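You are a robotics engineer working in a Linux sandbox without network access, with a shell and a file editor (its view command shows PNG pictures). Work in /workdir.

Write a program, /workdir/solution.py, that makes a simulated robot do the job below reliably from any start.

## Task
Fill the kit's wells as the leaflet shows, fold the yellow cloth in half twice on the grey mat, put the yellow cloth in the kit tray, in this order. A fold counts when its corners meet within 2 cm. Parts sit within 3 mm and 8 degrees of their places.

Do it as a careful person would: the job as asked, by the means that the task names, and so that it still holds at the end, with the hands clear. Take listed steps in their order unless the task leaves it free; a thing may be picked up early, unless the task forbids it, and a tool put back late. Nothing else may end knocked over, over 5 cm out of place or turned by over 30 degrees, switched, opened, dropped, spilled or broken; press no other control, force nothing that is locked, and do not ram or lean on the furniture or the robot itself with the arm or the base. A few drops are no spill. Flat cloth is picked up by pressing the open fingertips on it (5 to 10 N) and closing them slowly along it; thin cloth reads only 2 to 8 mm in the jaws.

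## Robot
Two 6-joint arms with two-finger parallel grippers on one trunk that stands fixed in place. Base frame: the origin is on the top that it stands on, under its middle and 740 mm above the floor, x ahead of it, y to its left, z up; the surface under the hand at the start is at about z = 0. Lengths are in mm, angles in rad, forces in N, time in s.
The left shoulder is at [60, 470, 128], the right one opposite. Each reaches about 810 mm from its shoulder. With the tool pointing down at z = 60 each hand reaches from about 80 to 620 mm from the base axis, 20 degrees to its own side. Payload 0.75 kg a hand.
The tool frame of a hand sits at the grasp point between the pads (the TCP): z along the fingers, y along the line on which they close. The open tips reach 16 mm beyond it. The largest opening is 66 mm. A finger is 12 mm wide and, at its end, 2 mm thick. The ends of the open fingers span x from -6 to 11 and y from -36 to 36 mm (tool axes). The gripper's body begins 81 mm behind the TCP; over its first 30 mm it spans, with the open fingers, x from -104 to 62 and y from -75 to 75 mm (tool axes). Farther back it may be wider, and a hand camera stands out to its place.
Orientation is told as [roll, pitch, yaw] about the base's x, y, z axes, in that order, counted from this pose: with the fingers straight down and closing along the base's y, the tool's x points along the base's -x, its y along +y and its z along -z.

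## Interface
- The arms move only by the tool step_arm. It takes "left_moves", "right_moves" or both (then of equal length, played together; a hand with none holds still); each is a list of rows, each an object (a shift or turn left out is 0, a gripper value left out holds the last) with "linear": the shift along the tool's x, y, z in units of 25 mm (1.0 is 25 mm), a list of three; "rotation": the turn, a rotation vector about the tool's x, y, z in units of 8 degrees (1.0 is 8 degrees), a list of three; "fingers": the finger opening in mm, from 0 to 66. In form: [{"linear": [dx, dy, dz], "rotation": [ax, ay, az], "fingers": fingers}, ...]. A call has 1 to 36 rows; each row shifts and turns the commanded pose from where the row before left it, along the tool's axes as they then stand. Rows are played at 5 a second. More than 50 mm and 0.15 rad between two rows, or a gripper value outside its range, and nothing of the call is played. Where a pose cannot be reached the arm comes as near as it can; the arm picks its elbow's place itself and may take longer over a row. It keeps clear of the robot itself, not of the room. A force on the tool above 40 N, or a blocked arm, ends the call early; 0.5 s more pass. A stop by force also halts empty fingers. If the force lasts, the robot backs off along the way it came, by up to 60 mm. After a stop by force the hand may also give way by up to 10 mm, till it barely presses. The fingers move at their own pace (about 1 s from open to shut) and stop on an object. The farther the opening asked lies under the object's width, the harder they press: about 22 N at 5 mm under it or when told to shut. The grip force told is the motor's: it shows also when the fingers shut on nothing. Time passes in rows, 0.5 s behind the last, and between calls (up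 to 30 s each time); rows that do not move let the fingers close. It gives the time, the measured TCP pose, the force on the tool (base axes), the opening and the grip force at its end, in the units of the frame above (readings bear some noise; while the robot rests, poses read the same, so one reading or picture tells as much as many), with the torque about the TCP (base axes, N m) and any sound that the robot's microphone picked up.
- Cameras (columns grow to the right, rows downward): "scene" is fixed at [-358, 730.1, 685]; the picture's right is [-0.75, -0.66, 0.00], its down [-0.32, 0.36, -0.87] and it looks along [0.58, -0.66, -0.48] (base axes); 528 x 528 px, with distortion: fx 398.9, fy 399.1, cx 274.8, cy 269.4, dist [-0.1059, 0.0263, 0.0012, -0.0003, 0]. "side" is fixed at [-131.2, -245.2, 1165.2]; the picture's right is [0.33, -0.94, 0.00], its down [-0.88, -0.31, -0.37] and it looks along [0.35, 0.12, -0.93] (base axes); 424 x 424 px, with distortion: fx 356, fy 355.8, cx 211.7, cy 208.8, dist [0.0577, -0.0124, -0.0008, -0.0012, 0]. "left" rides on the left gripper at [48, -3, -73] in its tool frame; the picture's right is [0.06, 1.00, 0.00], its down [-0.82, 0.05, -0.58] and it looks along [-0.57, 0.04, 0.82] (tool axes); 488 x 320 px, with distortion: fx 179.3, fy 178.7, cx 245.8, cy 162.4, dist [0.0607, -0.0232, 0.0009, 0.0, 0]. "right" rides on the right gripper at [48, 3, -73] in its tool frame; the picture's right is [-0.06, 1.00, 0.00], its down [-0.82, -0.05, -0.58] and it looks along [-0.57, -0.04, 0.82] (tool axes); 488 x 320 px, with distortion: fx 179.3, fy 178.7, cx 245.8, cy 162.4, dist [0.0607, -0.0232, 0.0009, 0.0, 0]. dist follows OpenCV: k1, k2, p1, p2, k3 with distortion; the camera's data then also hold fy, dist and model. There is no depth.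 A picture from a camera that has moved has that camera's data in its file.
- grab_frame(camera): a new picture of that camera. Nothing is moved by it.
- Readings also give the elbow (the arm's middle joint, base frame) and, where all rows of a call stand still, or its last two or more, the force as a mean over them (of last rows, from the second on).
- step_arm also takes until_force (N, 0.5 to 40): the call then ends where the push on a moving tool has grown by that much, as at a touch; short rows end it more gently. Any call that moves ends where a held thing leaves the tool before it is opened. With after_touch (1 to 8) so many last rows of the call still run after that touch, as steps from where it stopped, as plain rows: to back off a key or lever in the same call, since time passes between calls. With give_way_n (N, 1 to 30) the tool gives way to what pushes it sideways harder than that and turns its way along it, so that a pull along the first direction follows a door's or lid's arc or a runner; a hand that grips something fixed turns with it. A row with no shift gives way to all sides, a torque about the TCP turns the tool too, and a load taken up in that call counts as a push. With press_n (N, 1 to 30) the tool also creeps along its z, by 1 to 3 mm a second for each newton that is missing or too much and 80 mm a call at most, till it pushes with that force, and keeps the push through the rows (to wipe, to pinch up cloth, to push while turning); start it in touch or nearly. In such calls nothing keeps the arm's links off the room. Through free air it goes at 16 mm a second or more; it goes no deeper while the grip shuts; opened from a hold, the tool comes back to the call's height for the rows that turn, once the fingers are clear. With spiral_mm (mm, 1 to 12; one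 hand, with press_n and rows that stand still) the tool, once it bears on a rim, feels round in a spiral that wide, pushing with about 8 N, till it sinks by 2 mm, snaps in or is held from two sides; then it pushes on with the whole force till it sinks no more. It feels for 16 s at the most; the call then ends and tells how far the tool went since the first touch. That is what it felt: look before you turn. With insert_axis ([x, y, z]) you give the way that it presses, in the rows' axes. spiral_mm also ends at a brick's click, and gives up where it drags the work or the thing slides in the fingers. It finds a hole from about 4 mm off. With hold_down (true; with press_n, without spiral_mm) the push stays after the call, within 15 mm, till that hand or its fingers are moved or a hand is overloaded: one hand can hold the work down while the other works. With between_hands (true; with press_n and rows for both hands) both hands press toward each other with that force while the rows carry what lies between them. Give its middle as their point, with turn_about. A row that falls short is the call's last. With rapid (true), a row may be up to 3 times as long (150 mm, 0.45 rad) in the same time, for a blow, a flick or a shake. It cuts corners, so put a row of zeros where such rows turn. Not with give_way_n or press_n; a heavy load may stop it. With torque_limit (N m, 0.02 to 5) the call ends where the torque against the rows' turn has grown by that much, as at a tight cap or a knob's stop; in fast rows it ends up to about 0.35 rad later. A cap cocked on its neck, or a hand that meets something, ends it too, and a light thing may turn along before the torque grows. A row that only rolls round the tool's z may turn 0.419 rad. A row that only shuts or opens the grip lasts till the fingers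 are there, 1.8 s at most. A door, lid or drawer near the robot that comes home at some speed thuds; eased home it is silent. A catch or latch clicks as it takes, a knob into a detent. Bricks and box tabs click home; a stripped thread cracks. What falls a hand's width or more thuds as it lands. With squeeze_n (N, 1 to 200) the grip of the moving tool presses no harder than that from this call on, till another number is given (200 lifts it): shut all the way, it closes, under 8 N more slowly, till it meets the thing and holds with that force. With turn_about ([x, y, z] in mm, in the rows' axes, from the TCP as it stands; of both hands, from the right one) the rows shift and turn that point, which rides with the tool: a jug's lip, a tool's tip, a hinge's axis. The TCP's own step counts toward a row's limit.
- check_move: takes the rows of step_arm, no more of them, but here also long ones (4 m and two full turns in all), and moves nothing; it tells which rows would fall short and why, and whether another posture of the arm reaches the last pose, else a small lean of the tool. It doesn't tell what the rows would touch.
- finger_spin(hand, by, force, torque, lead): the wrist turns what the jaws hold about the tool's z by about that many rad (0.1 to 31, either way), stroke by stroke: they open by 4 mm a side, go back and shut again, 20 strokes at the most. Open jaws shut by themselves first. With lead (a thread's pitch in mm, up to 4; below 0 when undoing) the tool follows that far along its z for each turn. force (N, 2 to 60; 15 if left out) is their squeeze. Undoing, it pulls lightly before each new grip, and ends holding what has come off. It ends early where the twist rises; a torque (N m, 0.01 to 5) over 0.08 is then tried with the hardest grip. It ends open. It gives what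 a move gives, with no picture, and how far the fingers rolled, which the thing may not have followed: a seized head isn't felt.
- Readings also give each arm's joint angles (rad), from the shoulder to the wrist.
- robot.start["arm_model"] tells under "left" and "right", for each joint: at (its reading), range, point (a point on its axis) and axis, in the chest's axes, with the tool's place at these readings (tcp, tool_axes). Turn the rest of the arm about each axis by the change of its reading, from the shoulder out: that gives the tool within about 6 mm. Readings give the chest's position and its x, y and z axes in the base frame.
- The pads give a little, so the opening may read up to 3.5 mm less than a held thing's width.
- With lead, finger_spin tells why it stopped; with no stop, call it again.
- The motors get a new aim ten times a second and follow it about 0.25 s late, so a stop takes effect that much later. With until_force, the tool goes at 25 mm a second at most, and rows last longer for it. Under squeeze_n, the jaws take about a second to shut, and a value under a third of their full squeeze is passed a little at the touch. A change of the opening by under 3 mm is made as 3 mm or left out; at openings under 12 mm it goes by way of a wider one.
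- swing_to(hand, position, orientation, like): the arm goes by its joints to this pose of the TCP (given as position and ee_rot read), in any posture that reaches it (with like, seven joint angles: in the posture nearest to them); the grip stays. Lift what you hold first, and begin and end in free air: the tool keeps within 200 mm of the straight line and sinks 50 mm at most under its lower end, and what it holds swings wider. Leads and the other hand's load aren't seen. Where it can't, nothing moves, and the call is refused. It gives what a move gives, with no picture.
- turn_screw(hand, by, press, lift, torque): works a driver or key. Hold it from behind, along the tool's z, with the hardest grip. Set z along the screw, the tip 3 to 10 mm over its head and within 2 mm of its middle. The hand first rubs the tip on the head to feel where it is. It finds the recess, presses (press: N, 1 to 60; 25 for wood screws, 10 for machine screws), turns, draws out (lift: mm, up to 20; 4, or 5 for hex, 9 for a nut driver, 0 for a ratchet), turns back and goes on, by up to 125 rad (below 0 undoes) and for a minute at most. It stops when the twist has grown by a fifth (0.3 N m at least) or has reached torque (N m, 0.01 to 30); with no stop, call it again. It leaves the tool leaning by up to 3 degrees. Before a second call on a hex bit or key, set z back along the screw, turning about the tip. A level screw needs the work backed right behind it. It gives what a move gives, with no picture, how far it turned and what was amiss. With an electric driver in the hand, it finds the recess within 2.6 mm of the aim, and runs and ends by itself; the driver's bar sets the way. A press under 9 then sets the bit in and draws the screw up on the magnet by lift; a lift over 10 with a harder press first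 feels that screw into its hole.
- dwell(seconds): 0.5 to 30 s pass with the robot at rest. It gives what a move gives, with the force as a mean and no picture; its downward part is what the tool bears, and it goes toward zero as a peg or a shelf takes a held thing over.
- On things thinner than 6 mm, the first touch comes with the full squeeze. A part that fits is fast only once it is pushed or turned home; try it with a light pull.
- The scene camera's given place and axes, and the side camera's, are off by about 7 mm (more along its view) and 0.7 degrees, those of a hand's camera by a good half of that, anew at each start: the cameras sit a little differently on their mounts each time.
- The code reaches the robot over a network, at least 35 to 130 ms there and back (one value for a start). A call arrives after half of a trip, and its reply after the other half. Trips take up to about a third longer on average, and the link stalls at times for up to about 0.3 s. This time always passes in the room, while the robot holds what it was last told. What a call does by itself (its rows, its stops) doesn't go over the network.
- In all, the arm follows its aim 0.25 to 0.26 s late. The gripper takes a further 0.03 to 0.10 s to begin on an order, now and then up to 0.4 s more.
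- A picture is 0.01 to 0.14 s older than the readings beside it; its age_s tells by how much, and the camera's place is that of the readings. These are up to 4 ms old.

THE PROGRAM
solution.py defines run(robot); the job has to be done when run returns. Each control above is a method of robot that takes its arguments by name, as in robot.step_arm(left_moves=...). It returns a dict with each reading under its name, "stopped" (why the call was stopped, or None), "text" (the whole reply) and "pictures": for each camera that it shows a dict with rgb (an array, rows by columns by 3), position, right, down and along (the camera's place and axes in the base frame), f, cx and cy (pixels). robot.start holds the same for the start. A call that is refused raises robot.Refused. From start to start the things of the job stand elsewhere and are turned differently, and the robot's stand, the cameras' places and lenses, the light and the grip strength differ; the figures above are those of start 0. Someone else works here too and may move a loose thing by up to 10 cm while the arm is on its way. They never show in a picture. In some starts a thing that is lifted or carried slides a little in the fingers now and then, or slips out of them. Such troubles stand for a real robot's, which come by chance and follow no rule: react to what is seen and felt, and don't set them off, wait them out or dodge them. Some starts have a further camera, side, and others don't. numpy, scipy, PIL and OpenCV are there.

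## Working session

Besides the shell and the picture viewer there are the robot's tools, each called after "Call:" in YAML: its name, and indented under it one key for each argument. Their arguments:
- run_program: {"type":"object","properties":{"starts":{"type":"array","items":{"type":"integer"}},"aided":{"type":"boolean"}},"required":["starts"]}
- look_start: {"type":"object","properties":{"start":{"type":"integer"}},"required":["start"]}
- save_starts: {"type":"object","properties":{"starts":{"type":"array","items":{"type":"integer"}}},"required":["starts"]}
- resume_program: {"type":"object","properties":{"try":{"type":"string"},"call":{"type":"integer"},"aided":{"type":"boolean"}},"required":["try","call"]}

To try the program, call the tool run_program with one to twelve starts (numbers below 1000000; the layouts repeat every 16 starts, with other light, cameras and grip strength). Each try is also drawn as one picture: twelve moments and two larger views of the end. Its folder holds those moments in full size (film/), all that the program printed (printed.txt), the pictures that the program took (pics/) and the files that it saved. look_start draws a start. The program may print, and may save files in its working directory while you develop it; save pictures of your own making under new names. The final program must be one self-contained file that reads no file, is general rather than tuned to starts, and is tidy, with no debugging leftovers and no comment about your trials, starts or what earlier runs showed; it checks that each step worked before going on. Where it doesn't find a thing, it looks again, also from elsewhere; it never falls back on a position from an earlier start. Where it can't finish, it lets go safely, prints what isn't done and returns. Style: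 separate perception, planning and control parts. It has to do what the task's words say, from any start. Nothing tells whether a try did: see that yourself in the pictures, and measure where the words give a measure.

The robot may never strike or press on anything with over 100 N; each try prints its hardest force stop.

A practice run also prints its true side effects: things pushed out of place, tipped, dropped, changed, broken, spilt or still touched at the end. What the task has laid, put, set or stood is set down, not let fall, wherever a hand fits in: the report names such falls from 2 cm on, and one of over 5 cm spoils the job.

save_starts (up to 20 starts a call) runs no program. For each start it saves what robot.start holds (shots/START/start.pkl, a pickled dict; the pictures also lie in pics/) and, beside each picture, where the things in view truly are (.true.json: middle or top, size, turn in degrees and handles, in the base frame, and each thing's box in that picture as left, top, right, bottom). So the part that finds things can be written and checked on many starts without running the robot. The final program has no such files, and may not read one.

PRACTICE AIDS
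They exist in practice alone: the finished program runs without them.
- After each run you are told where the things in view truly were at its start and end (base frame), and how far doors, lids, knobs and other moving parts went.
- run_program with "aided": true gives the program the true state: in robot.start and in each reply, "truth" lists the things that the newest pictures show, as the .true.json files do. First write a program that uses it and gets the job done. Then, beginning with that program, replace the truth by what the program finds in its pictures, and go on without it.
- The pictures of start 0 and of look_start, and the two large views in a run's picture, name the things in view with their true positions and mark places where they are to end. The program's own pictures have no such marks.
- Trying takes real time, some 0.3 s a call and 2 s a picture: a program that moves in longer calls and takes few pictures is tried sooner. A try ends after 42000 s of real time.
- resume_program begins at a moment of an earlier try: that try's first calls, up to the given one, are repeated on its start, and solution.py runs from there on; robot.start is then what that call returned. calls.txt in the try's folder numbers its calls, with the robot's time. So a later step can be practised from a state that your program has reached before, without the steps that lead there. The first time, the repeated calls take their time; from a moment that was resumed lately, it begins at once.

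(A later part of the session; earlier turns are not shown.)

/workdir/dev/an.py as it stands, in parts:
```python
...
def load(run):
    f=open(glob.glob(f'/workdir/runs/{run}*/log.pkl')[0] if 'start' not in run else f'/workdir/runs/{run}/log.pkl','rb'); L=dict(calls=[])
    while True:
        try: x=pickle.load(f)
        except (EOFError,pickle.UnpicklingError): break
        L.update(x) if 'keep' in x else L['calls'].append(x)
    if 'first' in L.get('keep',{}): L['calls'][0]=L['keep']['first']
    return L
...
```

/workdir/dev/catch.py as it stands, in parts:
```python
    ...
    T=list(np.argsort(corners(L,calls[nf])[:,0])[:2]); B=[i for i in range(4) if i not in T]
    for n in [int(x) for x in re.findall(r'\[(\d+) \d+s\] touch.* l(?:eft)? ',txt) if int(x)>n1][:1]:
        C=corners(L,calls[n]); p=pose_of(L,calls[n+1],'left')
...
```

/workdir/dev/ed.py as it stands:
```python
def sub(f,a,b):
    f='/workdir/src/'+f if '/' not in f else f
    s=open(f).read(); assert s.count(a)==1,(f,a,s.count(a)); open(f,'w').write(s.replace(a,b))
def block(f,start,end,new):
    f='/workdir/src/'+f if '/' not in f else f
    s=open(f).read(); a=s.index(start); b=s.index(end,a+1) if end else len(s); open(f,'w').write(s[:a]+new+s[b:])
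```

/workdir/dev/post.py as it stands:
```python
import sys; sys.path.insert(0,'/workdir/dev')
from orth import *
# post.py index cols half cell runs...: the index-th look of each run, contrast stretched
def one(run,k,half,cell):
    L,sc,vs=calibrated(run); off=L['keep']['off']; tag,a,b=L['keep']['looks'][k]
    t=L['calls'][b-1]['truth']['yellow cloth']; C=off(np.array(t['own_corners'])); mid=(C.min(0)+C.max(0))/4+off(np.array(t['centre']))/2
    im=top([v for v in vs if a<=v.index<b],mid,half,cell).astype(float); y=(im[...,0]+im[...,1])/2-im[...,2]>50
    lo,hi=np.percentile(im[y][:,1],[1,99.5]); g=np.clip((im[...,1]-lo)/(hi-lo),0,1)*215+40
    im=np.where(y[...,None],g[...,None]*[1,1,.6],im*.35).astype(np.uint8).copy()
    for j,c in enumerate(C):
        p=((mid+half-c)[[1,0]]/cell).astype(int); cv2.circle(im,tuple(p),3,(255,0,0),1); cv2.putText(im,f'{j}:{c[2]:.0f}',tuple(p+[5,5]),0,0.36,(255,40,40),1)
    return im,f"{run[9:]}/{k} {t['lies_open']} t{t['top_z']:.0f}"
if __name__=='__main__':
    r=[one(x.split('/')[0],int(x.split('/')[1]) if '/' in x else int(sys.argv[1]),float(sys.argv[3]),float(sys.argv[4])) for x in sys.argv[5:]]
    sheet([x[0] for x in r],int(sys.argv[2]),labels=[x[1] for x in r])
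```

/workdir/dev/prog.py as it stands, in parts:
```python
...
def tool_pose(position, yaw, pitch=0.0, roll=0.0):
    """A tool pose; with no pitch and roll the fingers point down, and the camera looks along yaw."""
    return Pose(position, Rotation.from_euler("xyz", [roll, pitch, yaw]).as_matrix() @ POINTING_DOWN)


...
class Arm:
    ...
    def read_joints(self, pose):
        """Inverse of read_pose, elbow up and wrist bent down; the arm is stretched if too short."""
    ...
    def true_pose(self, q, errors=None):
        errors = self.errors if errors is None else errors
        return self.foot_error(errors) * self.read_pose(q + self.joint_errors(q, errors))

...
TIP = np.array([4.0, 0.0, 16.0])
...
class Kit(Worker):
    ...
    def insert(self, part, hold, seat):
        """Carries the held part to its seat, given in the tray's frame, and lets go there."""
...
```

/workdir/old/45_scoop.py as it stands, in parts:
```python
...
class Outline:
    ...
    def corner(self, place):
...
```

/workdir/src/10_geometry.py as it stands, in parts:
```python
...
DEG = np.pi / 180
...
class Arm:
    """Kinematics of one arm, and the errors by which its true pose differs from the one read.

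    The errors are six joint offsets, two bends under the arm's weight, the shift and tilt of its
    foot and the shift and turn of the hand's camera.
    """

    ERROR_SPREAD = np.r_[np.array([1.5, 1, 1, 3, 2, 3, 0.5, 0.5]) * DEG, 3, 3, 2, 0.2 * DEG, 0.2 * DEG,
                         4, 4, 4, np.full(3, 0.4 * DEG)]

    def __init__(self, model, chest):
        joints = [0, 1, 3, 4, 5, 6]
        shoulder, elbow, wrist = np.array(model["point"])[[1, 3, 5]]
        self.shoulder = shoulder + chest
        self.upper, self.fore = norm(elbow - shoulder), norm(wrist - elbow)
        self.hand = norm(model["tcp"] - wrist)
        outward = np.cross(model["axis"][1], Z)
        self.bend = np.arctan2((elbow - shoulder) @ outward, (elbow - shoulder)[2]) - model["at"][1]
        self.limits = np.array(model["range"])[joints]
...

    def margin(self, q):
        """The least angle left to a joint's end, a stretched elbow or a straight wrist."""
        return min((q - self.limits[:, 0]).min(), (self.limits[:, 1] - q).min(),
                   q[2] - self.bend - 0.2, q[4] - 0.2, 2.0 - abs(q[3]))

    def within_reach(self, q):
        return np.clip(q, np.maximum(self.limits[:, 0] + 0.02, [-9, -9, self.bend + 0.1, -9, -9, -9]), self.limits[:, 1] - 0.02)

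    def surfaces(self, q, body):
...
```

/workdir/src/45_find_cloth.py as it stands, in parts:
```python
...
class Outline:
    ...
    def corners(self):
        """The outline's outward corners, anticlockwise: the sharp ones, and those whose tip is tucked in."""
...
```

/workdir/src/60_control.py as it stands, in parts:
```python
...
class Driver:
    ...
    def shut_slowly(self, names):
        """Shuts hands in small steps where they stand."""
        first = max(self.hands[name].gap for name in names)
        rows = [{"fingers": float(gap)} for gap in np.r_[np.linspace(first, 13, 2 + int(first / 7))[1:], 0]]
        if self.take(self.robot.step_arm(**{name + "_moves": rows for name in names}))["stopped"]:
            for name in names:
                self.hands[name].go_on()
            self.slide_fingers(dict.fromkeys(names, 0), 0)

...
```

View /tmp/s.png

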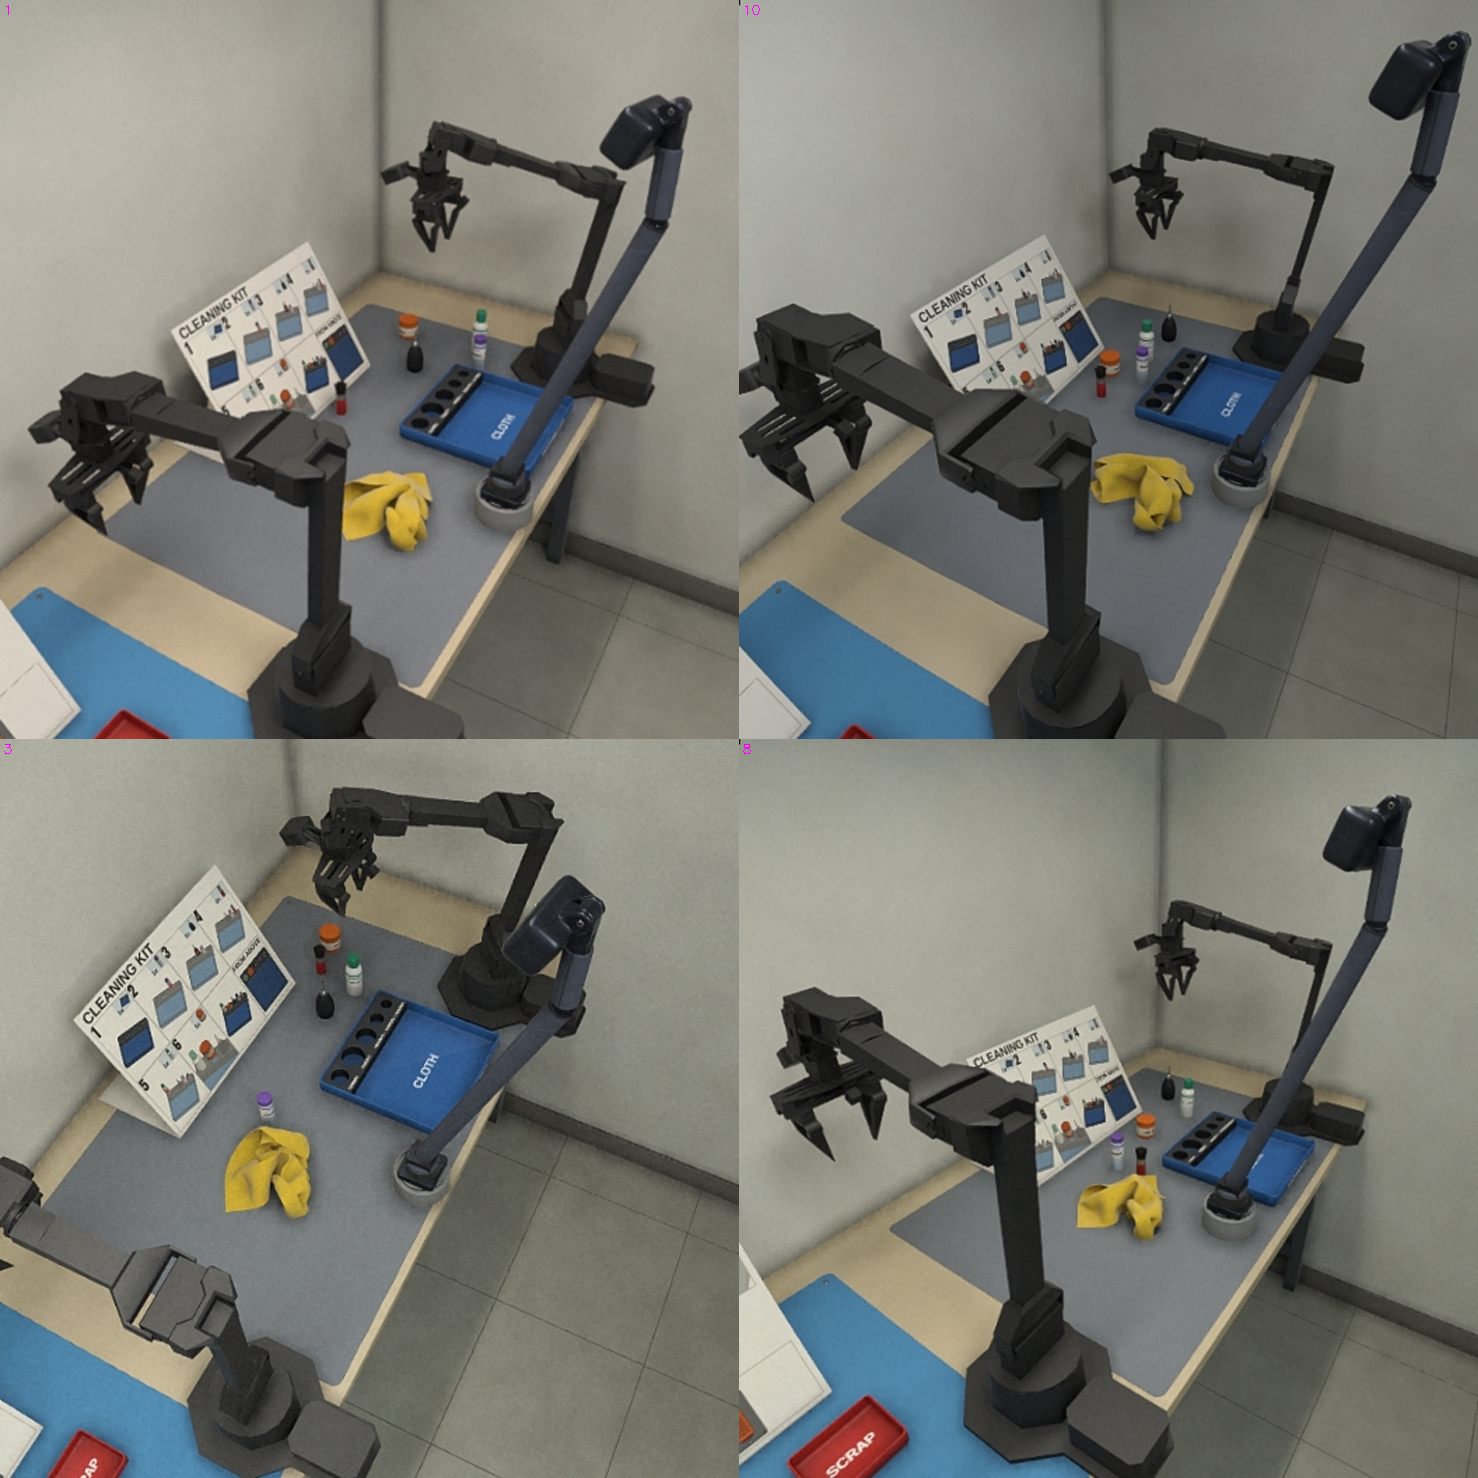

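```bash
cd /workdir && cat > /tmp/a.py <<'E'
import sys; sys.path.insert(0,'/workdir/dev')
from an import *
for s in range(129,140):
    L=load(f'038_start{s}'); R=[(i,c['reply']) for i,c in enumerate(L['calls']) if 'right_elbow' in c['reply']]
    E=np.array([r['right_elbow']+r['left_elbow']+r['right_position']+r['left_position']+[r['right_joint angles'][1],r['left_joint angles'][1]] for i,r in R]); idx=np.array([i for i,r in R])
    o=np.argsort(E[:,1])[:6]
    print(s,len(L['calls']),'right elbow y',list(zip(idx[o].tolist(),E[o,1].round().tolist())),'left max y',E[:,4].max(),'hand miny',E[:,7].min(),'maxx',E[:,6].max(),E[:,9].max(),'q1',E[:,12].min(),E[:,13].min())
E
python3 /tmp/a.py; cat src/45_find_cloth.py; python3 dev/post.py 1 5 250 1.6 038_start131/1 038_start131/6 038_start131/7 038_start131/10 038_start131/11
```

```text
129 330 right elbow y [(320, -638.0), (321, -634.0), (319, -610.0), (322, -603.0), (28, -562.0), (25, -561.0)] left max y 619.0 hand miny -464.5 maxx 429.6 394.6 q1 -0.78 -0.75
130 343 right elbow y [(331, -614.0), (330, -590.0), (28, -562.0), (25, -562.0), (333, -558.0), (329, -533.0)] left max y 627.1 hand miny -402.8 maxx 513.7 396.6 q1 -0.688 -0.806
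131 364 right elbow y [(28, -561.0), (25, -560.0), (95, -516.0), (97, -516.0), (88, -510.0), (90, -506.0)] left max y 620.1 hand miny -436.3 maxx 420.5 394.8 q1 -0.525 -0.74
132 293 right elbow y [(281, -608.0), (280, -582.0), (28, -561.0), (25, -560.0), (283, -549.0), (279, -531.0)] left max y 564.1 hand miny -400.5 maxx 350.5 386.8 q1 -0.665 -0.6
133 376 right elbow y [(364, -599.0), (363, -577.0), (28, -561.0), (25, -560.0), (366, -542.0), (362, -525.0)] left max y 659.8 hand miny -473.7 maxx 381.6 396.0 q1 -0.632 -0.984
134 372 right elbow y [(364, -597.0), (363, -577.0), (28, -561.0), (25, -560.0), (366, -540.0), (362, -530.0)] left max y 574.8 hand miny -452.8 maxx 379.6 395.6 q1 -0.623 -0.702
135 334 right elbow y [(326, -593.0), (325, -570.0), (28, -562.0), (25, -561.0), (328, -535.0), (324, -519.0)] left max y 619.0 hand miny -436.7 maxx 452.0 377.9 q1 -0.611 -0.75
136 366 right elbow y [(354, -589.0), (353, -584.0), (28, -560.0), (25, -559.0), (79, -558.0), (77, -557.0)] left max y 607.1 hand miny -426.5 maxx 371.5 396.4 q1 -0.616 -0.761
137 281 right elbow y [(269, -590.0), (268, -570.0), (28, -561.0), (25, -561.0), (271, -532.0), (76, -521.0)] left max y 560.1 hand miny -476.2 maxx 363.9 376.0 q1 -0.597 -0.574
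138 367 right elbow y [(357, -637.0), (358, -635.0), (356, -612.0), (359, -601.0), (28, -561.0), (25, -560.0)] left max y 613.0 hand miny -470.1 maxx 386.7 394.6 q1 -0.777 -0.757
139 295 right elbow y [(287, -599.0), (286, -578.0), (28, -561.0), (25, -560.0), (78, -545.0), (76, -542.0)] left max y 605.2 hand miny -411.8 maxx 412.6 396.4 q1 -0.665 -0.696


# ======================================================================================
# Perception: the cloth
# ======================================================================================

# For no fold, one and two: the least and the greatest lengths of the sides, the greatest skew in degrees and the greatest stray.
FOLDED_SHAPES = [(286, 312, 4, 10.5), ([138, 138, 280, 280], [156, 156, 312, 312], 5, 14), (132, 168, 8, 15)]


@dataclass(eq=False)
class Corner:
    """A corner of the cloth's outline: its tip, the way into it, how much it looks like one of the cloth's own, and its place on the outline."""
    tip: np.ndarray
    inward: np.ndarray
    merit: float
    place: int


class Outline:
    """The outline of the cloth within a square round a spot, each place as the views from most nearly above show it."""

    def __init__(self, views, scene, spot, half, cell, height=1.5):
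        self.origin, count = at_height(spot, height) - [half, half, 0], int(2 * half / cell)
        axis = (np.arange(count) + 0.5) * cell - 0.5
        points = self.origin + np.stack(np.meshgrid(axis, axis, [0]), -1)[:, :, 0]
        values, weights = [], []
        for view in views:
            pixels, sight = view.project(points).astype(np.float32), points - view.pose.p
            values.append(cv2.remap(view.yellowness, pixels, None, cv2.INTER_LINEAR))
            weights.append(view.lookup(view.hidden, pixels)[1] * (300 * sight[..., 2] / norm(sight) ** 2) ** 16)
        best = np.max(weights, 0)
        value = np.average(values, 0, np.array(weights) + 1e-30)
        value[(best == 0) | (abs(scene.leaflet.inverse()(points)) < LEAFLET_HALF + 9 * Z).all(-1)] = 0
        size = (int(count * cell),) * 2
        self.unseen = cv2.copyMakeBorder(cv2.resize(np.uint8(best == 0), size)[1:-1, 1:-1], 1, 1, 1, 1, cv2.BORDER_CONSTANT, value=1)
        sheen = (value > 0.18) & (abs(scene.mat.inverse()(points)) < MAT_HALF + [-8, -8, 99]).all(-1)
        value = np.maximum(value, 0.6 * cv2.erode(np.uint8(sheen), np.ones((3, 3)), iterations=int(4 / cell)))
        mask = np.uint8(cv2.resize(value.astype(np.float32), size, interpolation=cv2.INTER_CUBIC) > 0.45)
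        contours = cv2.findContours(mask, cv2.RETR_EXTERNAL, cv2.CHAIN_APPROX_NONE)[0]
        contour = max(contours, key=cv2.contourArea, default=np.zeros((1, 1, 2), np.int32))
        self.area = cv2.contourArea(contour)
        self.mask = cv2.drawContours(np.zeros_like(mask), [contour], 0, 1, -1)
        self.centre = self.origin * [1, 1, 0] + np.r_[np.argwhere(self.mask).mean(0)[::-1], 0]
        self.points = self.origin * [1, 1, 0] + self.evened(contour[::-1, 0])
        self.sure = self.at(cv2.dilate(self.unseen, np.ones((7, 7))), self.points) == 0

    @staticmethod
    def evened(contour):
        """Points 1 mm apart on a closed line of cells."""
        line = gaussian_filter1d(contour.astype(float), 1, axis=0, mode="wrap")
        line = np.r_[line, line[:1]]
        run = np.r_[0, np.cumsum(norm(np.diff(line, axis=0)))]
        steps = np.arange(0, max(run[-1], 1))
        return np.c_[np.interp(steps, run, line[:, 0]), np.interp(steps, run, line[:, 1]), 0 * steps]

    def at(self, image, points):
        cells = np.clip(np.rint(points - self.origin).astype(int), 0, len(image) - 1)
        return image[cells[..., 1], cells[..., 0]]

    def along(self, place, steps):
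        return self.points[(place + np.asarray(steps)) % len(self.points)]

    def corners(self):
        """The outline's outward corners, anticlockwise: the sharp ones, and those whose tip is tucked in."""
        places, found = np.arange(len(self.points)), []
        for step, corner_at in ((12, self.sharp_corner), (40, self.blunt_corner)):
            ahead, behind = (unit(self.along(places, sign * step) - self.points) for sign in (1, -1))
            opening = np.arctan2(np.cross(ahead, behind)[:, 2], (ahead * behind).sum(1)) % (2 * np.pi)
            sharpest = (opening == minimum_filter1d(opening, 7 + 2 * step, mode="wrap")) & (opening < 150 * DEG)
            found += map(corner_at, np.flatnonzero(sharpest & minimum_filter1d(self.sure, 31, mode="wrap")))
        kept = []
        for corner in sorted(found, key=lambda corner: -corner.merit):
            if all(norm(self.points[corner.place] - self.points[other.place]) > 28 for other in kept):
                kept.append(corner)
        return sorted(kept, key=lambda corner: corner.place)

    def outer_corners(self):
        """The four corners that lie farthest out along the diagonals, anticlockwise from the near right one; the cloth's own go first."""
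        ways = heading((np.arange(4) - 1.5) * np.pi / 2)
        corners = self.corners() + [self.sharp_corner(place) for place in (self.points @ ways.T).argmax(0)]
        return [max(corners, key=lambda corner: corner.tip @ way + 50 * corner.merit) for way in ways]

    def arms_at(self, place, first, last):
        """The outline's two stretches on either side of a place: their middles and ways, the angle between them and how crooked they are."""
        arms = np.array([self.along(place, sign * np.arange(first, last)) for sign in (1, -1)])
        half = (last - first) // 2
        middles, ways = arms.mean(1), unit(arms[:, half:].mean(1) - arms[:, :half].mean(1))
        angle = np.arctan2(np.cross(*ways)[2], ways[0] @ ways[1]) % (2 * np.pi)
        return middles, ways, angle, abs(np.cross(arms - middles[:, None], ways[:, None])[..., 2]).mean()

    def sharp_corner(self, place):
        middles, ways, angle, crooked = self.arms_at(place, 4, 27)
        blunt = abs(np.cross(self.points[place] - middles, ways)[:, 2]).mean()
        merit = np.exp(-((angle - 88 * DEG) / (30 * DEG)) ** 2 - (crooked / 0.8) ** 2 - (blunt / 3.5) ** 2)
        return Corner(self.points[place], unit(ways.sum(0)), merit, place)

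    def blunt_corner(self, place):
        middles, ways, angle, crooked = self.arms_at(place, 30, 90)
        if abs(angle - 88 * DEG) > 45 * DEG:
            return self.sharp_corner(place)
        tip = middles[0] + ways[0] * np.cross(middles[1] - middles[0], ways[1])[2] / np.sin(angle)
        merit = 0.6 * np.exp(-((angle - 85 * DEG) / (30 * DEG)) ** 2 - (crooked / 2) ** 2 - (norm(self.points - tip).min() / 25) ** 2)
        return Corner(tip, unit(ways.sum(0)), merit, place) if merit > 0.1 else self.sharp_corner(place)

    def edge(self, first, second):
        """The outline from one corner on to another."""
        return np.r_[[first.tip], self.along(first.place, np.arange(30, (second.place - first.place) % len(self.points) - 29)), [second.tip]]

    def foothold(self, tip, inner, gap):
        """The place nearest to a corner at which both fingertips, open by gap along inner, stand on the cloth; None if there is none."""
        axes = np.array([inner, np.cross(Z, inner)])
        steps = grid(np.arange(10, 75, 1.5), np.arange(-54, 55, 1.5))
        feet = np.r_[[(-gap / 2 - 7, 0)], grid([-gap / 2, gap / 2], [-13, 13])] @ axes
        steps = steps[self.at(self.mask, tip + steps[:, None] @ axes + feet).all(1)]
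        return tip + steps[(abs(steps) @ [2.5, 1]).argmin()] @ axes if len(steps) else None

    def side_line(self, start, end):
        """The straight line, in homogeneous form, that fits the outline between two of its corners."""
        x, y, _ = placed(*start[:2], bearing(end - start)).inverse()(self.points).T
        near = self.points[(abs(y) < 25) & (x > 15) & (x < norm(end - start) - 15)]
        along_x, along_y, x, y = cv2.fitLine(np.float32(np.r_[near, [start, end]][:, :2]), cv2.DIST_HUBER, 0, 0.01, 0.001).ravel().astype(float)
        return np.cross([x, y, 1], [along_x, along_y, 0])

    def quad(self, way):
        """The points in which the lines of the four sides meet, anticlockwise, the first side running most nearly in this way."""
        turn = cv2.minAreaRect(self.points[:, :2].astype(np.float32))[2] * DEG
        tips = self.points[(self.points @ heading(turn + (np.arange(4) + 0.5) * np.pi / 2).T).argmax(0)]
        lines = np.array([self.side_line(*ends) for ends in zip(tips, np.roll(tips, -1, 0))])
        meets = np.cross(np.roll(lines, 1, 0), lines)
        tips = np.nan_to_num(meets / (meets[:, 2:] + 1e-9)) * [1, 1, 0]
        return np.roll(tips, -(unit(np.roll(tips, -1, 0) - tips) @ way).argmax(), 0)

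    def shape(self):
        """The lengths of the quad's sides from the shortest up, how far its corners are from square, and how far the outline strays from it."""
        tips = self.quad(X)
        sides = np.roll(tips, -1, 0) - tips
        beyond = np.cross(self.points[:, None] - tips, unit(sides))[..., 2]
        return np.sort(norm(sides)), np.arcsin(abs((unit(sides) * np.roll(unit(sides), 1, 0)).sum(1)).max()), abs(beyond.max(1)).max()

    def has_folds(self, folds, slack=0.0):
        """Whether the outline is that of the cloth lying flat after so many folds in half, to within some slack."""
        sides, skew, stray = self.shape()
        least, most, most_skew, most_stray = FOLDED_SHAPES[folds]
        return (sides > np.subtract(least, slack)).all() and (sides < most).all() and skew < (most_skew + slack / 4) * DEG and stray < most_stray + slack

    def lies_in_bay(self, tray):
        x, y, _ = tray.inverse()(self.points).T
        return -TRAY_RIM[0] < x.min() and x.max() < FOAM_FRONT + 8 and abs(y).max() < TRAY_RIM[1]

    def has_moved(self, view):
        """Whether a view shows bare table well inside the outline."""
        inside = np.argwhere(cv2.erode(self.mask, np.ones((21, 21)))[::4, ::4])[:, ::-1] * 4
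        values, seen = view.lookup(view.yellowness, view.project(self.origin + np.c_[inside, np.zeros(len(inside))]))
        LOG("bare", seen.sum(), (values[seen] < 0.12).sum())
        return (values[seen] < 0.12).sum() > 25 + 0.03 * seen.sum()
```

View /tmp/s.png

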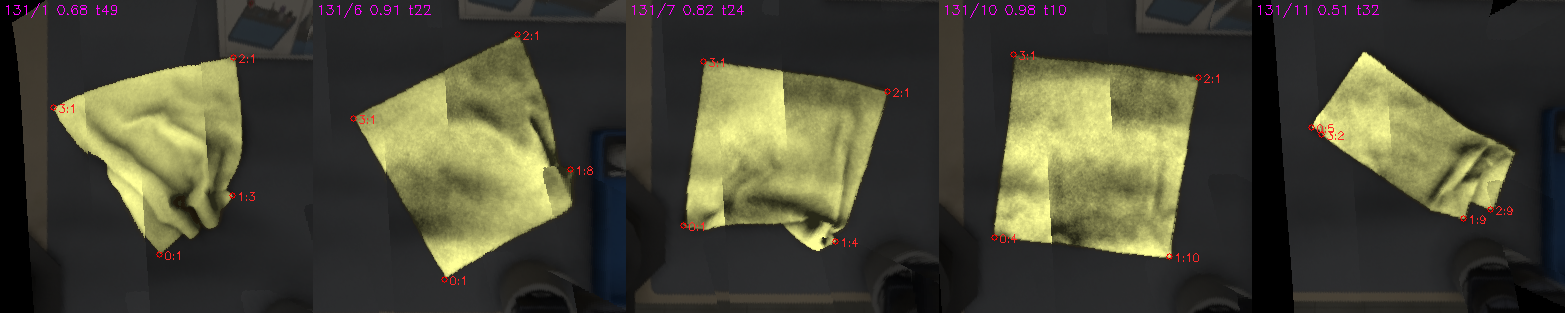

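```bash
cd /workdir && cat > /tmp/a.py <<'E'
import sys; sys.path.insert(0,'/workdir/dev')
from an import *
def show(run,a,b):
    L=load(run); off=L['keep']['off']; print(run)
    for i in range(a,b):
        c=L['calls'][i]; r=c['reply']
        if 'right_position' in r: print(i,len(c['kw'].get('right_moves',c['kw'].get('left_moves',[]))),r['time'],'R',np.round(r['right_position']),r['right_finger_gap'],r['right_gripper_force'],np.round(r['right_wrist_force']),'L',np.round(r['left_position']),r['left_finger_gap'],r['left_gripper_force'],r['stopped'],r.get('sound'))
show('038_start131',325,337); show('038_start133',286,298); show('038_start132',203,214)
E
python3 /tmp/a.py; for s in 131 133; do grep -c . runs/038_start$s/calls.txt; ls runs/038_start$s; done; grep -n -i "slip\|slid" runs/038_start13[13]/*.txt | head
```

```text
038_start131
325 2 427.7 R [226.  61.  23.] 43.7 0.1 [-0. -5.  6.] L [257. 308.  18.] 43.9 0.2 None None
326 8 435.1 R [226.  62.  23.] 4.4 7.3 [1. 3. 8.] L [256. 308.  18.] 5.0 6.3 None None
327 17 439.0 R [ 50.  95. 171.] 2.1 32.9 [ 2. 12.  1.] L [194. 297. 170.] 2.3 33.0 None None
328 13 442.2 R [178.  -6.  27.] 2.1 32.9 [0. 4. 5.] L [330. 186.  23.] 2.3 33.1 None None
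329 1 443.0 R [179.  -9.  25.] 2.1 32.6 [2. 9. 5.] L [330. 185.  21.] 2.3 33.0 None None
330 1 443.9 R [179. -12.  24.] 15.1 0.2 [-1.  1.  1.] L [330. 185.  20.] 15.3 0.0 None None
331 4 445.3 R [197. -25.  25.] 15.1 0.6 [ 3. 10. -2.] L [349. 172.  24.] 15.3 0.0 None None
332 6 447.1 R [197. -26.  94.] 15.1 0.1 [ 0.  0. -3.] L [350. 173.  91.] 15.3 0.1 None None
333 10 449.6 R [ 252. -321.  228.] 65.9 0.0 [3. 4. 2.] L [350. 173.  92.] 15.3 0.0 None None
334 21 454.4 R [ 251. -322.  228.] 65.9 0.0 [2. 3. 1.] L [178. 230. 254.] 65.7 0.1 None None
336 3 455.6 R [ 251. -323.  228.] 65.9 0.0 [1. 3. 2.] L [256. 173. 254.] 65.7 0.0 None None
038_start133
286 2 432.7 R [180.  69.  16.] 43.9 0.1 [0. 1. 9.] L [182. 324.  19.] 44.2 0.1 None None
287 8 441.1 R [178.  69.  16.] 3.7 4.6 [ 0.  2. 10.] L [181. 323.  19.] 3.7 6.9 None None
288 16 445.0 R [ 42.  88. 157.] 2.0 33.1 [ 2.  7. -2.] L [191. 298. 168.] 2.7 3.5 None None
289 13 448.5 R [174. -12.  20.] 2.0 32.4 [0. 1. 3.] L [328. 188.  24.] 2.7 3.2 None None
290 1 449.9 R [177. -12.  20.] 2.0 32.9 [-3. -8.  1.] L [326. 191.  20.] 2.0 33.0 None None
291 1 450.7 R [177. -12.  20.] 2.0 33.4 [-3. -8.  1.] L [327. 188.  22.] 2.0 32.5 None None
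292 1 451.8 R [178. -11.  20.] 15.0 0.0 [-0. -1.  1.] L [328. 187.  22.] 15.3 0.0 None None
293 4 453.2 R [198. -27.  19.] 15.0 0.1 [ 1.  9. -3.] L [347. 173.  26.] 15.3 0.1 None None
294 6 455.1 R [197. -27.  90.] 15.3 0.2 [-1.  0. -5.] L [348. 175.  93.] 15.3 0.0 None None
295 10 457.8 R [ 265. -330.  226.] 66.0 0.0 [4. 4. 3.] L [348. 175.  94.] 15.3 0.0 None None
296 21 462.7 R [ 264. -330.  226.] 66.0 0.1 [2. 2. 0.] L [174. 231. 253.] 66.0 0.0 None None
038_start132
203 8 264.9 R [246.  10.  20.] 24.3 0.6 [-2. -3.  1.] L [211. 265.  19.] 25.4 0.9 stopped in row 4 (left hand): the held thing left the tool; the commanded pose is now the measured one None
204 5 267.1 R [246.  10.  20.] 2.1 33.5 [-2. -3.  7.] L [211. 266.  19.] 2.2 33.2 None None
205 19 271.7 R [ 48.  83. 167.] 1.9 33.3 [ 3. 12.  1.] L [178. 294. 169.] 2.2 33.3 None None
206 13 274.9 R [174. -18.  25.] 1.9 33.2 [-1.  1.  3.] L [321. 187.  25.] 2.2 32.5 None None
207 1 275.7 R [176. -19.  24.] 1.9 33.1 [-0.  1.  3.] L [324. 186.  24.] 2.2 33.1 None None
208 1 277.1 R [177. -21.  21.] 15.0 0.4 [1. 3. 2.] L [324. 186.  24.] 15.2 0.2 None None
209 4 278.4 R [195. -36.  22.] 15.0 0.1 [ 2.  9. -3.] L [345. 171.  24.] 15.2 0.1 None None
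210 6 280.2 R [196. -36.  90.] 15.0 0.0 [-2.  0. -4.] L [347. 172.  92.] 15.2 0.2 None None
211 10 282.8 R [ 253. -330.  224.] 65.9 0.1 [3. 3. 2.] L [347. 172.  93.] 15.2 0.1 None None
212 21 287.6 R [ 252. -331.  224.] 65.9 0.0 [2. 3. 2.] L [164. 228. 252.] 65.6 0.0 None None
363
calls.txt
film
film.png
log.pkl
log.txt
pics
printed.txt
prog_used.py
solution.py
375
calls.txt
film
film.png
log.pkl
log.txt
pics
printed.txt
prog_used.py
solution.py
runs/038_start131/log.txt:17:[52 71s] HINDERED air blower the part has slipped or met something 0.0
runs/038_start131/log.txt:128:[266 346s] MOVE slide away -1 {'left': (array([290.9, 157. ,   0.1]), array([   0.,    0., -100.]), array([   0.,    0., -100.]))}
runs/038_start131/log.txt:131:[282 367s] LOOK slide away 4 [[106, 329, 6], [74, 69, 12], [344, -3, 1], [395, 290, 1]] [262, 280, 292, 297, 390, 408] 0.92 20.0 | seen 88 [256, 285, 295, 299] 8.1 23.6 not
runs/038_start131/log.txt:132:[282 367s] MOVE slide near -1 {'left': (array([116.7, 201.2,   0.1]), array([   0.,    0., -100.]), array([   0.,    0., -100.]))}
runs/038_start131/log.txt:135:[298 387s] LOOK slide near 4 [[43, 341, 3], [37, 70, 9], [308, 25, 1], [336, 317, 1]] [271, 276, 294, 294, 389, 413] 0.93 20.0 | seen 90 [269, 286, 294, 296] 8.6 16.7 not
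runs/038_start131/log.txt:136:[298 387s] MOVE slide away -1 {'left': (array([300.1, 169. ,   0.1]), array([   0.,    0., -100.]), array([   0.,    0., -100.]))}
runs/038_start131/log.txt:139:[314 408s] LOOK slide away 4 [[107, 337, 4], [76, 58, 10], [362, 11, 1], [399, 307, 1]] [281, 291, 293, 298, 409, 414] 0.98 10.0 | seen 94 [283, 293, 294, 297] 2.6 4.0 not
runs/038_start133/log.txt:43:[118 163s] HINDERED putty jar the part has slipped or met something 0.0
runs/038_start133/log.txt:80:[241 368s] MOVE slide away -1 {'left': (array([293.9, 178.6,   0.1]), array([   0.,    0., -100.]), array([   0.,    0., -100.]))}
runs/038_start133/log.txt:83:[257 390s] LOOK slide away 4 [[102, 337, 4], [76, 55, 4], [363, 18, 1], [394, 313, 1]] [283, 289, 293, 297, 409, 412] 0.96 19.0 | seen 91 [267, 287, 293, 297] 5.7 21.7 not
```

```bash
cd /workdir && cat > /tmp/a.py <<'E'
import sys,re; sys.path.insert(0,'/workdir/dev')
from an import *
for s in range(129,140):
    if s==131: continue
    txt=open(f'runs/038_start{s}/log.txt').read(); txt=txt[txt.index('MOVE second fold'):]
    ks=[int(x) for x in re.findall(r'\[(\d+) \d+s\] touch',txt)]
    L=load(f'038_start{s}'); a=L['keep']['arms']['right']; out=[]
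    for k,n in zip(ks,(3,2)):
        for i in range(k-1,k+n):
            r=L['calls'][i]['reply']; roll,pitch,yaw=r['right_ee_rot']; p=a.true_pose(a.read_joints(tool_pose(r['right_position'],yaw,pitch,roll)))
            out.append(f"z{p(TIP)[2]:.1f} F{r['right_wrist_force'][2]:.0f} g{r['right_finger_gap']:.1f}/{r['right_gripper_force']:.0f} t{r['time']-L['calls'][i-1]['time']:.0f}")
        out.append('||')
    print(s,' | '.join(out))
E
python3 /tmp/a.py
```

```text
129 z14.2 F0 g43.8/0 t1 | z5.3 F7 g43.8/1 t1 | z5.2 F8 g43.8/0 t1 | z5.2 F11 g4.2/9 t8 | || | z20.7 F-1 g37.8/0 t1 | z11.5 F2 g37.8/0 t1 | z12.0 F2 g3.1/32 t2 | ||
130 z17.4 F0 g44.5/0 t1 | z2.9 F2 g43.5/0 t2 | z2.7 F6 g43.5/0 t1 | z2.4 F11 g3.4/33 t5 | || | z16.6 F-2 g37.9/0 t1 | z6.5 F3 g37.9/0 t1 | z7.1 F-0 g5.4/7 t2 | ||
132 z14.7 F2 g44.0/0 t1 | z4.4 F6 g44.2/0 t1 | z4.1 F9 g44.0/0 t1 | z4.2 F6 g3.2/33 t4 | || | z18.7 F-3 g37.8/0 t1 | z12.1 F3 g37.8/0 t1 | z11.6 F1 g5.8/23 t2 | ||
133 z11.4 F-1 g43.9/0 t1 | z7.9 F2 g43.9/0 t1 | z3.6 F4 g43.9/0 t1 | z3.4 F5 g3.7/9 t8 | || | z16.9 F-2 g38.1/0 t1 | z13.5 F2 g38.1/0 t2 | z15.4 F0 g2.0/33 t2 | ||
134 z13.9 F1 g44.0/0 t1 | z4.9 F3 g44.0/0 t2 | z4.0 F6 g44.0/0 t1 | z4.1 F6 g6.8/7 t8 | || | z17.1 F-4 g38.1/0 t1 | z7.5 F1 g38.1/0 t1 | z8.5 F0 g4.7/6 t2 | ||
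135 z12.5 F2 g43.9/0 t2 | z3.4 F8 g43.9/0 t1 | z3.4 F10 g43.9/0 t1 | z3.4 F9 g5.0/7 t7 | || | z16.1 F-5 g38.0/0 t1 | z11.3 F3 g38.0/0 t1 | z11.9 F-0 g3.6/11 t2 | ||
136 z11.0 F0 g43.5/0 t1 | z3.6 F4 g43.5/0 t1 | z3.6 F6 g44.0/1 t1 | z3.4 F9 g5.5/6 t7 | || | z17.1 F-3 g38.0/0 t1 | z8.5 F3 g38.0/0 t1 | z11.3 F2 g3.8/9 t2 | ||
137 z12.4 F-2 g43.7/0 t1 | z9.4 F2 g43.7/0 t1 | z3.9 F2 g43.7/0 t1 | z3.5 F2 g4.3/9 t8 | || | z19.9 F-2 g37.8/0 t1 | z9.2 F3 g37.8/0 t1 | z9.8 F0 g3.2/7 t2 | ||
138 z7.6 F-2 g43.9/0 t1 | z6.0 F1 g43.9/0 t1 | z3.8 F4 g43.9/0 t1 | z3.5 F4 g4.7/7 t7 | || | z17.3 F2 g37.8/0 t1 | z7.0 F2 g37.8/0 t1 | z10.4 F0 g3.4/32 t2 | ||
139 z9.9 F-4 g44.0/0 t1 | z6.6 F1 g44.0/0 t1 | z4.3 F7 g44.0/0 t1 | z4.7 F4 g3.5/23 t4 | || | z17.1 F-3 g38.0/0 t1 | z10.8 F3 g38.0/0 t1 | z11.1 F1 g4.5/23 t2 | ||
```

```bash
cd /workdir && mkdir -p old/038 && cp src/*.py old/038/ && sed -n 1,30p src/10_geometry.py && python3 - <<'E'
import sys; sys.path.insert(0,'dev')
from ed import *
f='src/10_geometry.py'
sub(f,'''    def margin(self, q):
        """The least angle left to a joint's end, a stretched elbow or a straight wrist."""
        return min((q - self.limits[:, 0]).min(), (self.limits[:, 1] - q).min(),
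                   q[2] - self.bend - 0.2, q[4] - 0.2, 2.0 - abs(q[3]))

    def within_reach(self, q):
        return np.clip(q, np.maximum(self.limits[:, 0] + 0.02, [-9, -9, self.bend + 0.1, -9, -9, -9]), self.limits[:, 1] - 0.02)
''','''    def least_lean(self, waist):
        """How far the shoulder may turn back before the elbow comes near the wall."""
        return -self.bend - np.arcsin(min((self.shoulder[1] - self.ELBOW_LEAST_Y) / (self.upper * max(np.sin(waist), 1e-3)), 1))

    def margin(self, q):
        """The least angle left to a joint's end, the wall, a stretched elbow or a straight wrist."""
        return min((q - self.limits[:, 0]).min(), (self.limits[:, 1] - q).min(), q[1] - self.least_lean(q[0]),
                   q[2] - self.bend - 0.2, q[4] - 0.2, 2.0 - abs(q[3]))

    def within_reach(self, q):
        least = [-9, self.least_lean(q[0]), self.bend + 0.1, -9, -9, -9]
        return np.clip(q, np.maximum(self.limits[:, 0] + 0.02, least), self.limits[:, 1] - 0.02)
''')
sub(f,'''                         4, 4, 4, np.full(3, 0.4 * DEG)]
''','''                         4, 4, 4, np.full(3, 0.4 * DEG)]
    ELBOW_LEAST_Y = -605.0
''')
f='src/45_find_cloth.py'
sub(f,'''        """The four corners that lie farthest out along the diagonals, anticlockwise from the near right one; the cloth's own go first."""''','''        """Four different corners that lie far out along the diagonals, anticlockwise from the near right one; the cloth's own go first."""''')
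sub(f,'''        return [max(corners, key=lambda corner: corner.tip @ way + 50 * corner.merit) for way in ways]
''','''        tips = np.array([corner.tip for corner in corners])
        merits = tips @ ways.T + [[50 * corner.merit] for corner in corners]
        fours = itertools.product(*np.argsort(-merits, 0)[:5].T)
        return [corners[index] for index in max(fours, key=lambda four: merits[four, range(4)].sum() - 1e3 * (pdist(tips[list(four)]) < 30).sum())]
''')
f='src/60_control.py'
sub(f,"2 + int(first / 7))[1:], 0]]","2 + int(first / 7))[1:], 0, 0]]")
E
grep -n "^from\|^import" src/*.py
```

```text
"""Fill the cleaning kit's wells, fold the yellow cloth twice and lay it in the kit tray.

The file has five parts: geometry and the known shapes, perception, planning, control, and the job
that ties them together.  Lengths are in mm, angles in rad unless a name says otherwise.
"""
import contextlib
import copy
import itertools
from dataclasses import dataclass, field

import cv2
import numpy as np
from scipy.ndimage import gaussian_filter1d, map_coordinates, minimum_filter1d
from scipy.spatial import cKDTree
from scipy.spatial.transform import Rotation

# ======================================================================================
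# Geometry and known shapes
# ======================================================================================

X, Y, Z = np.eye(3)
DEG = np.pi / 180
POINTING_DOWN = np.diag([-1.0, 1.0, -1.0])


class Unfinished(Exception):
    """A step of the job could not be done."""


class Hindered(Unfinished):
src/10_geometry.py:6:import contextlib
src/10_geometry.py:7:import copy
src/10_geometry.py:8:import itertools
src/10_geometry.py:9:from dataclasses import dataclass, field
src/10_geometry.py:11:import cv2
src/10_geometry.py:12:import numpy as np
src/10_geometry.py:13:from scipy.ndimage import gaussian_filter1d, map_coordinates, minimum_filter1d
src/10_geometry.py:14:from scipy.spatial import cKDTree
src/10_geometry.py:15:from scipy.spatial.transform import Rotation
```

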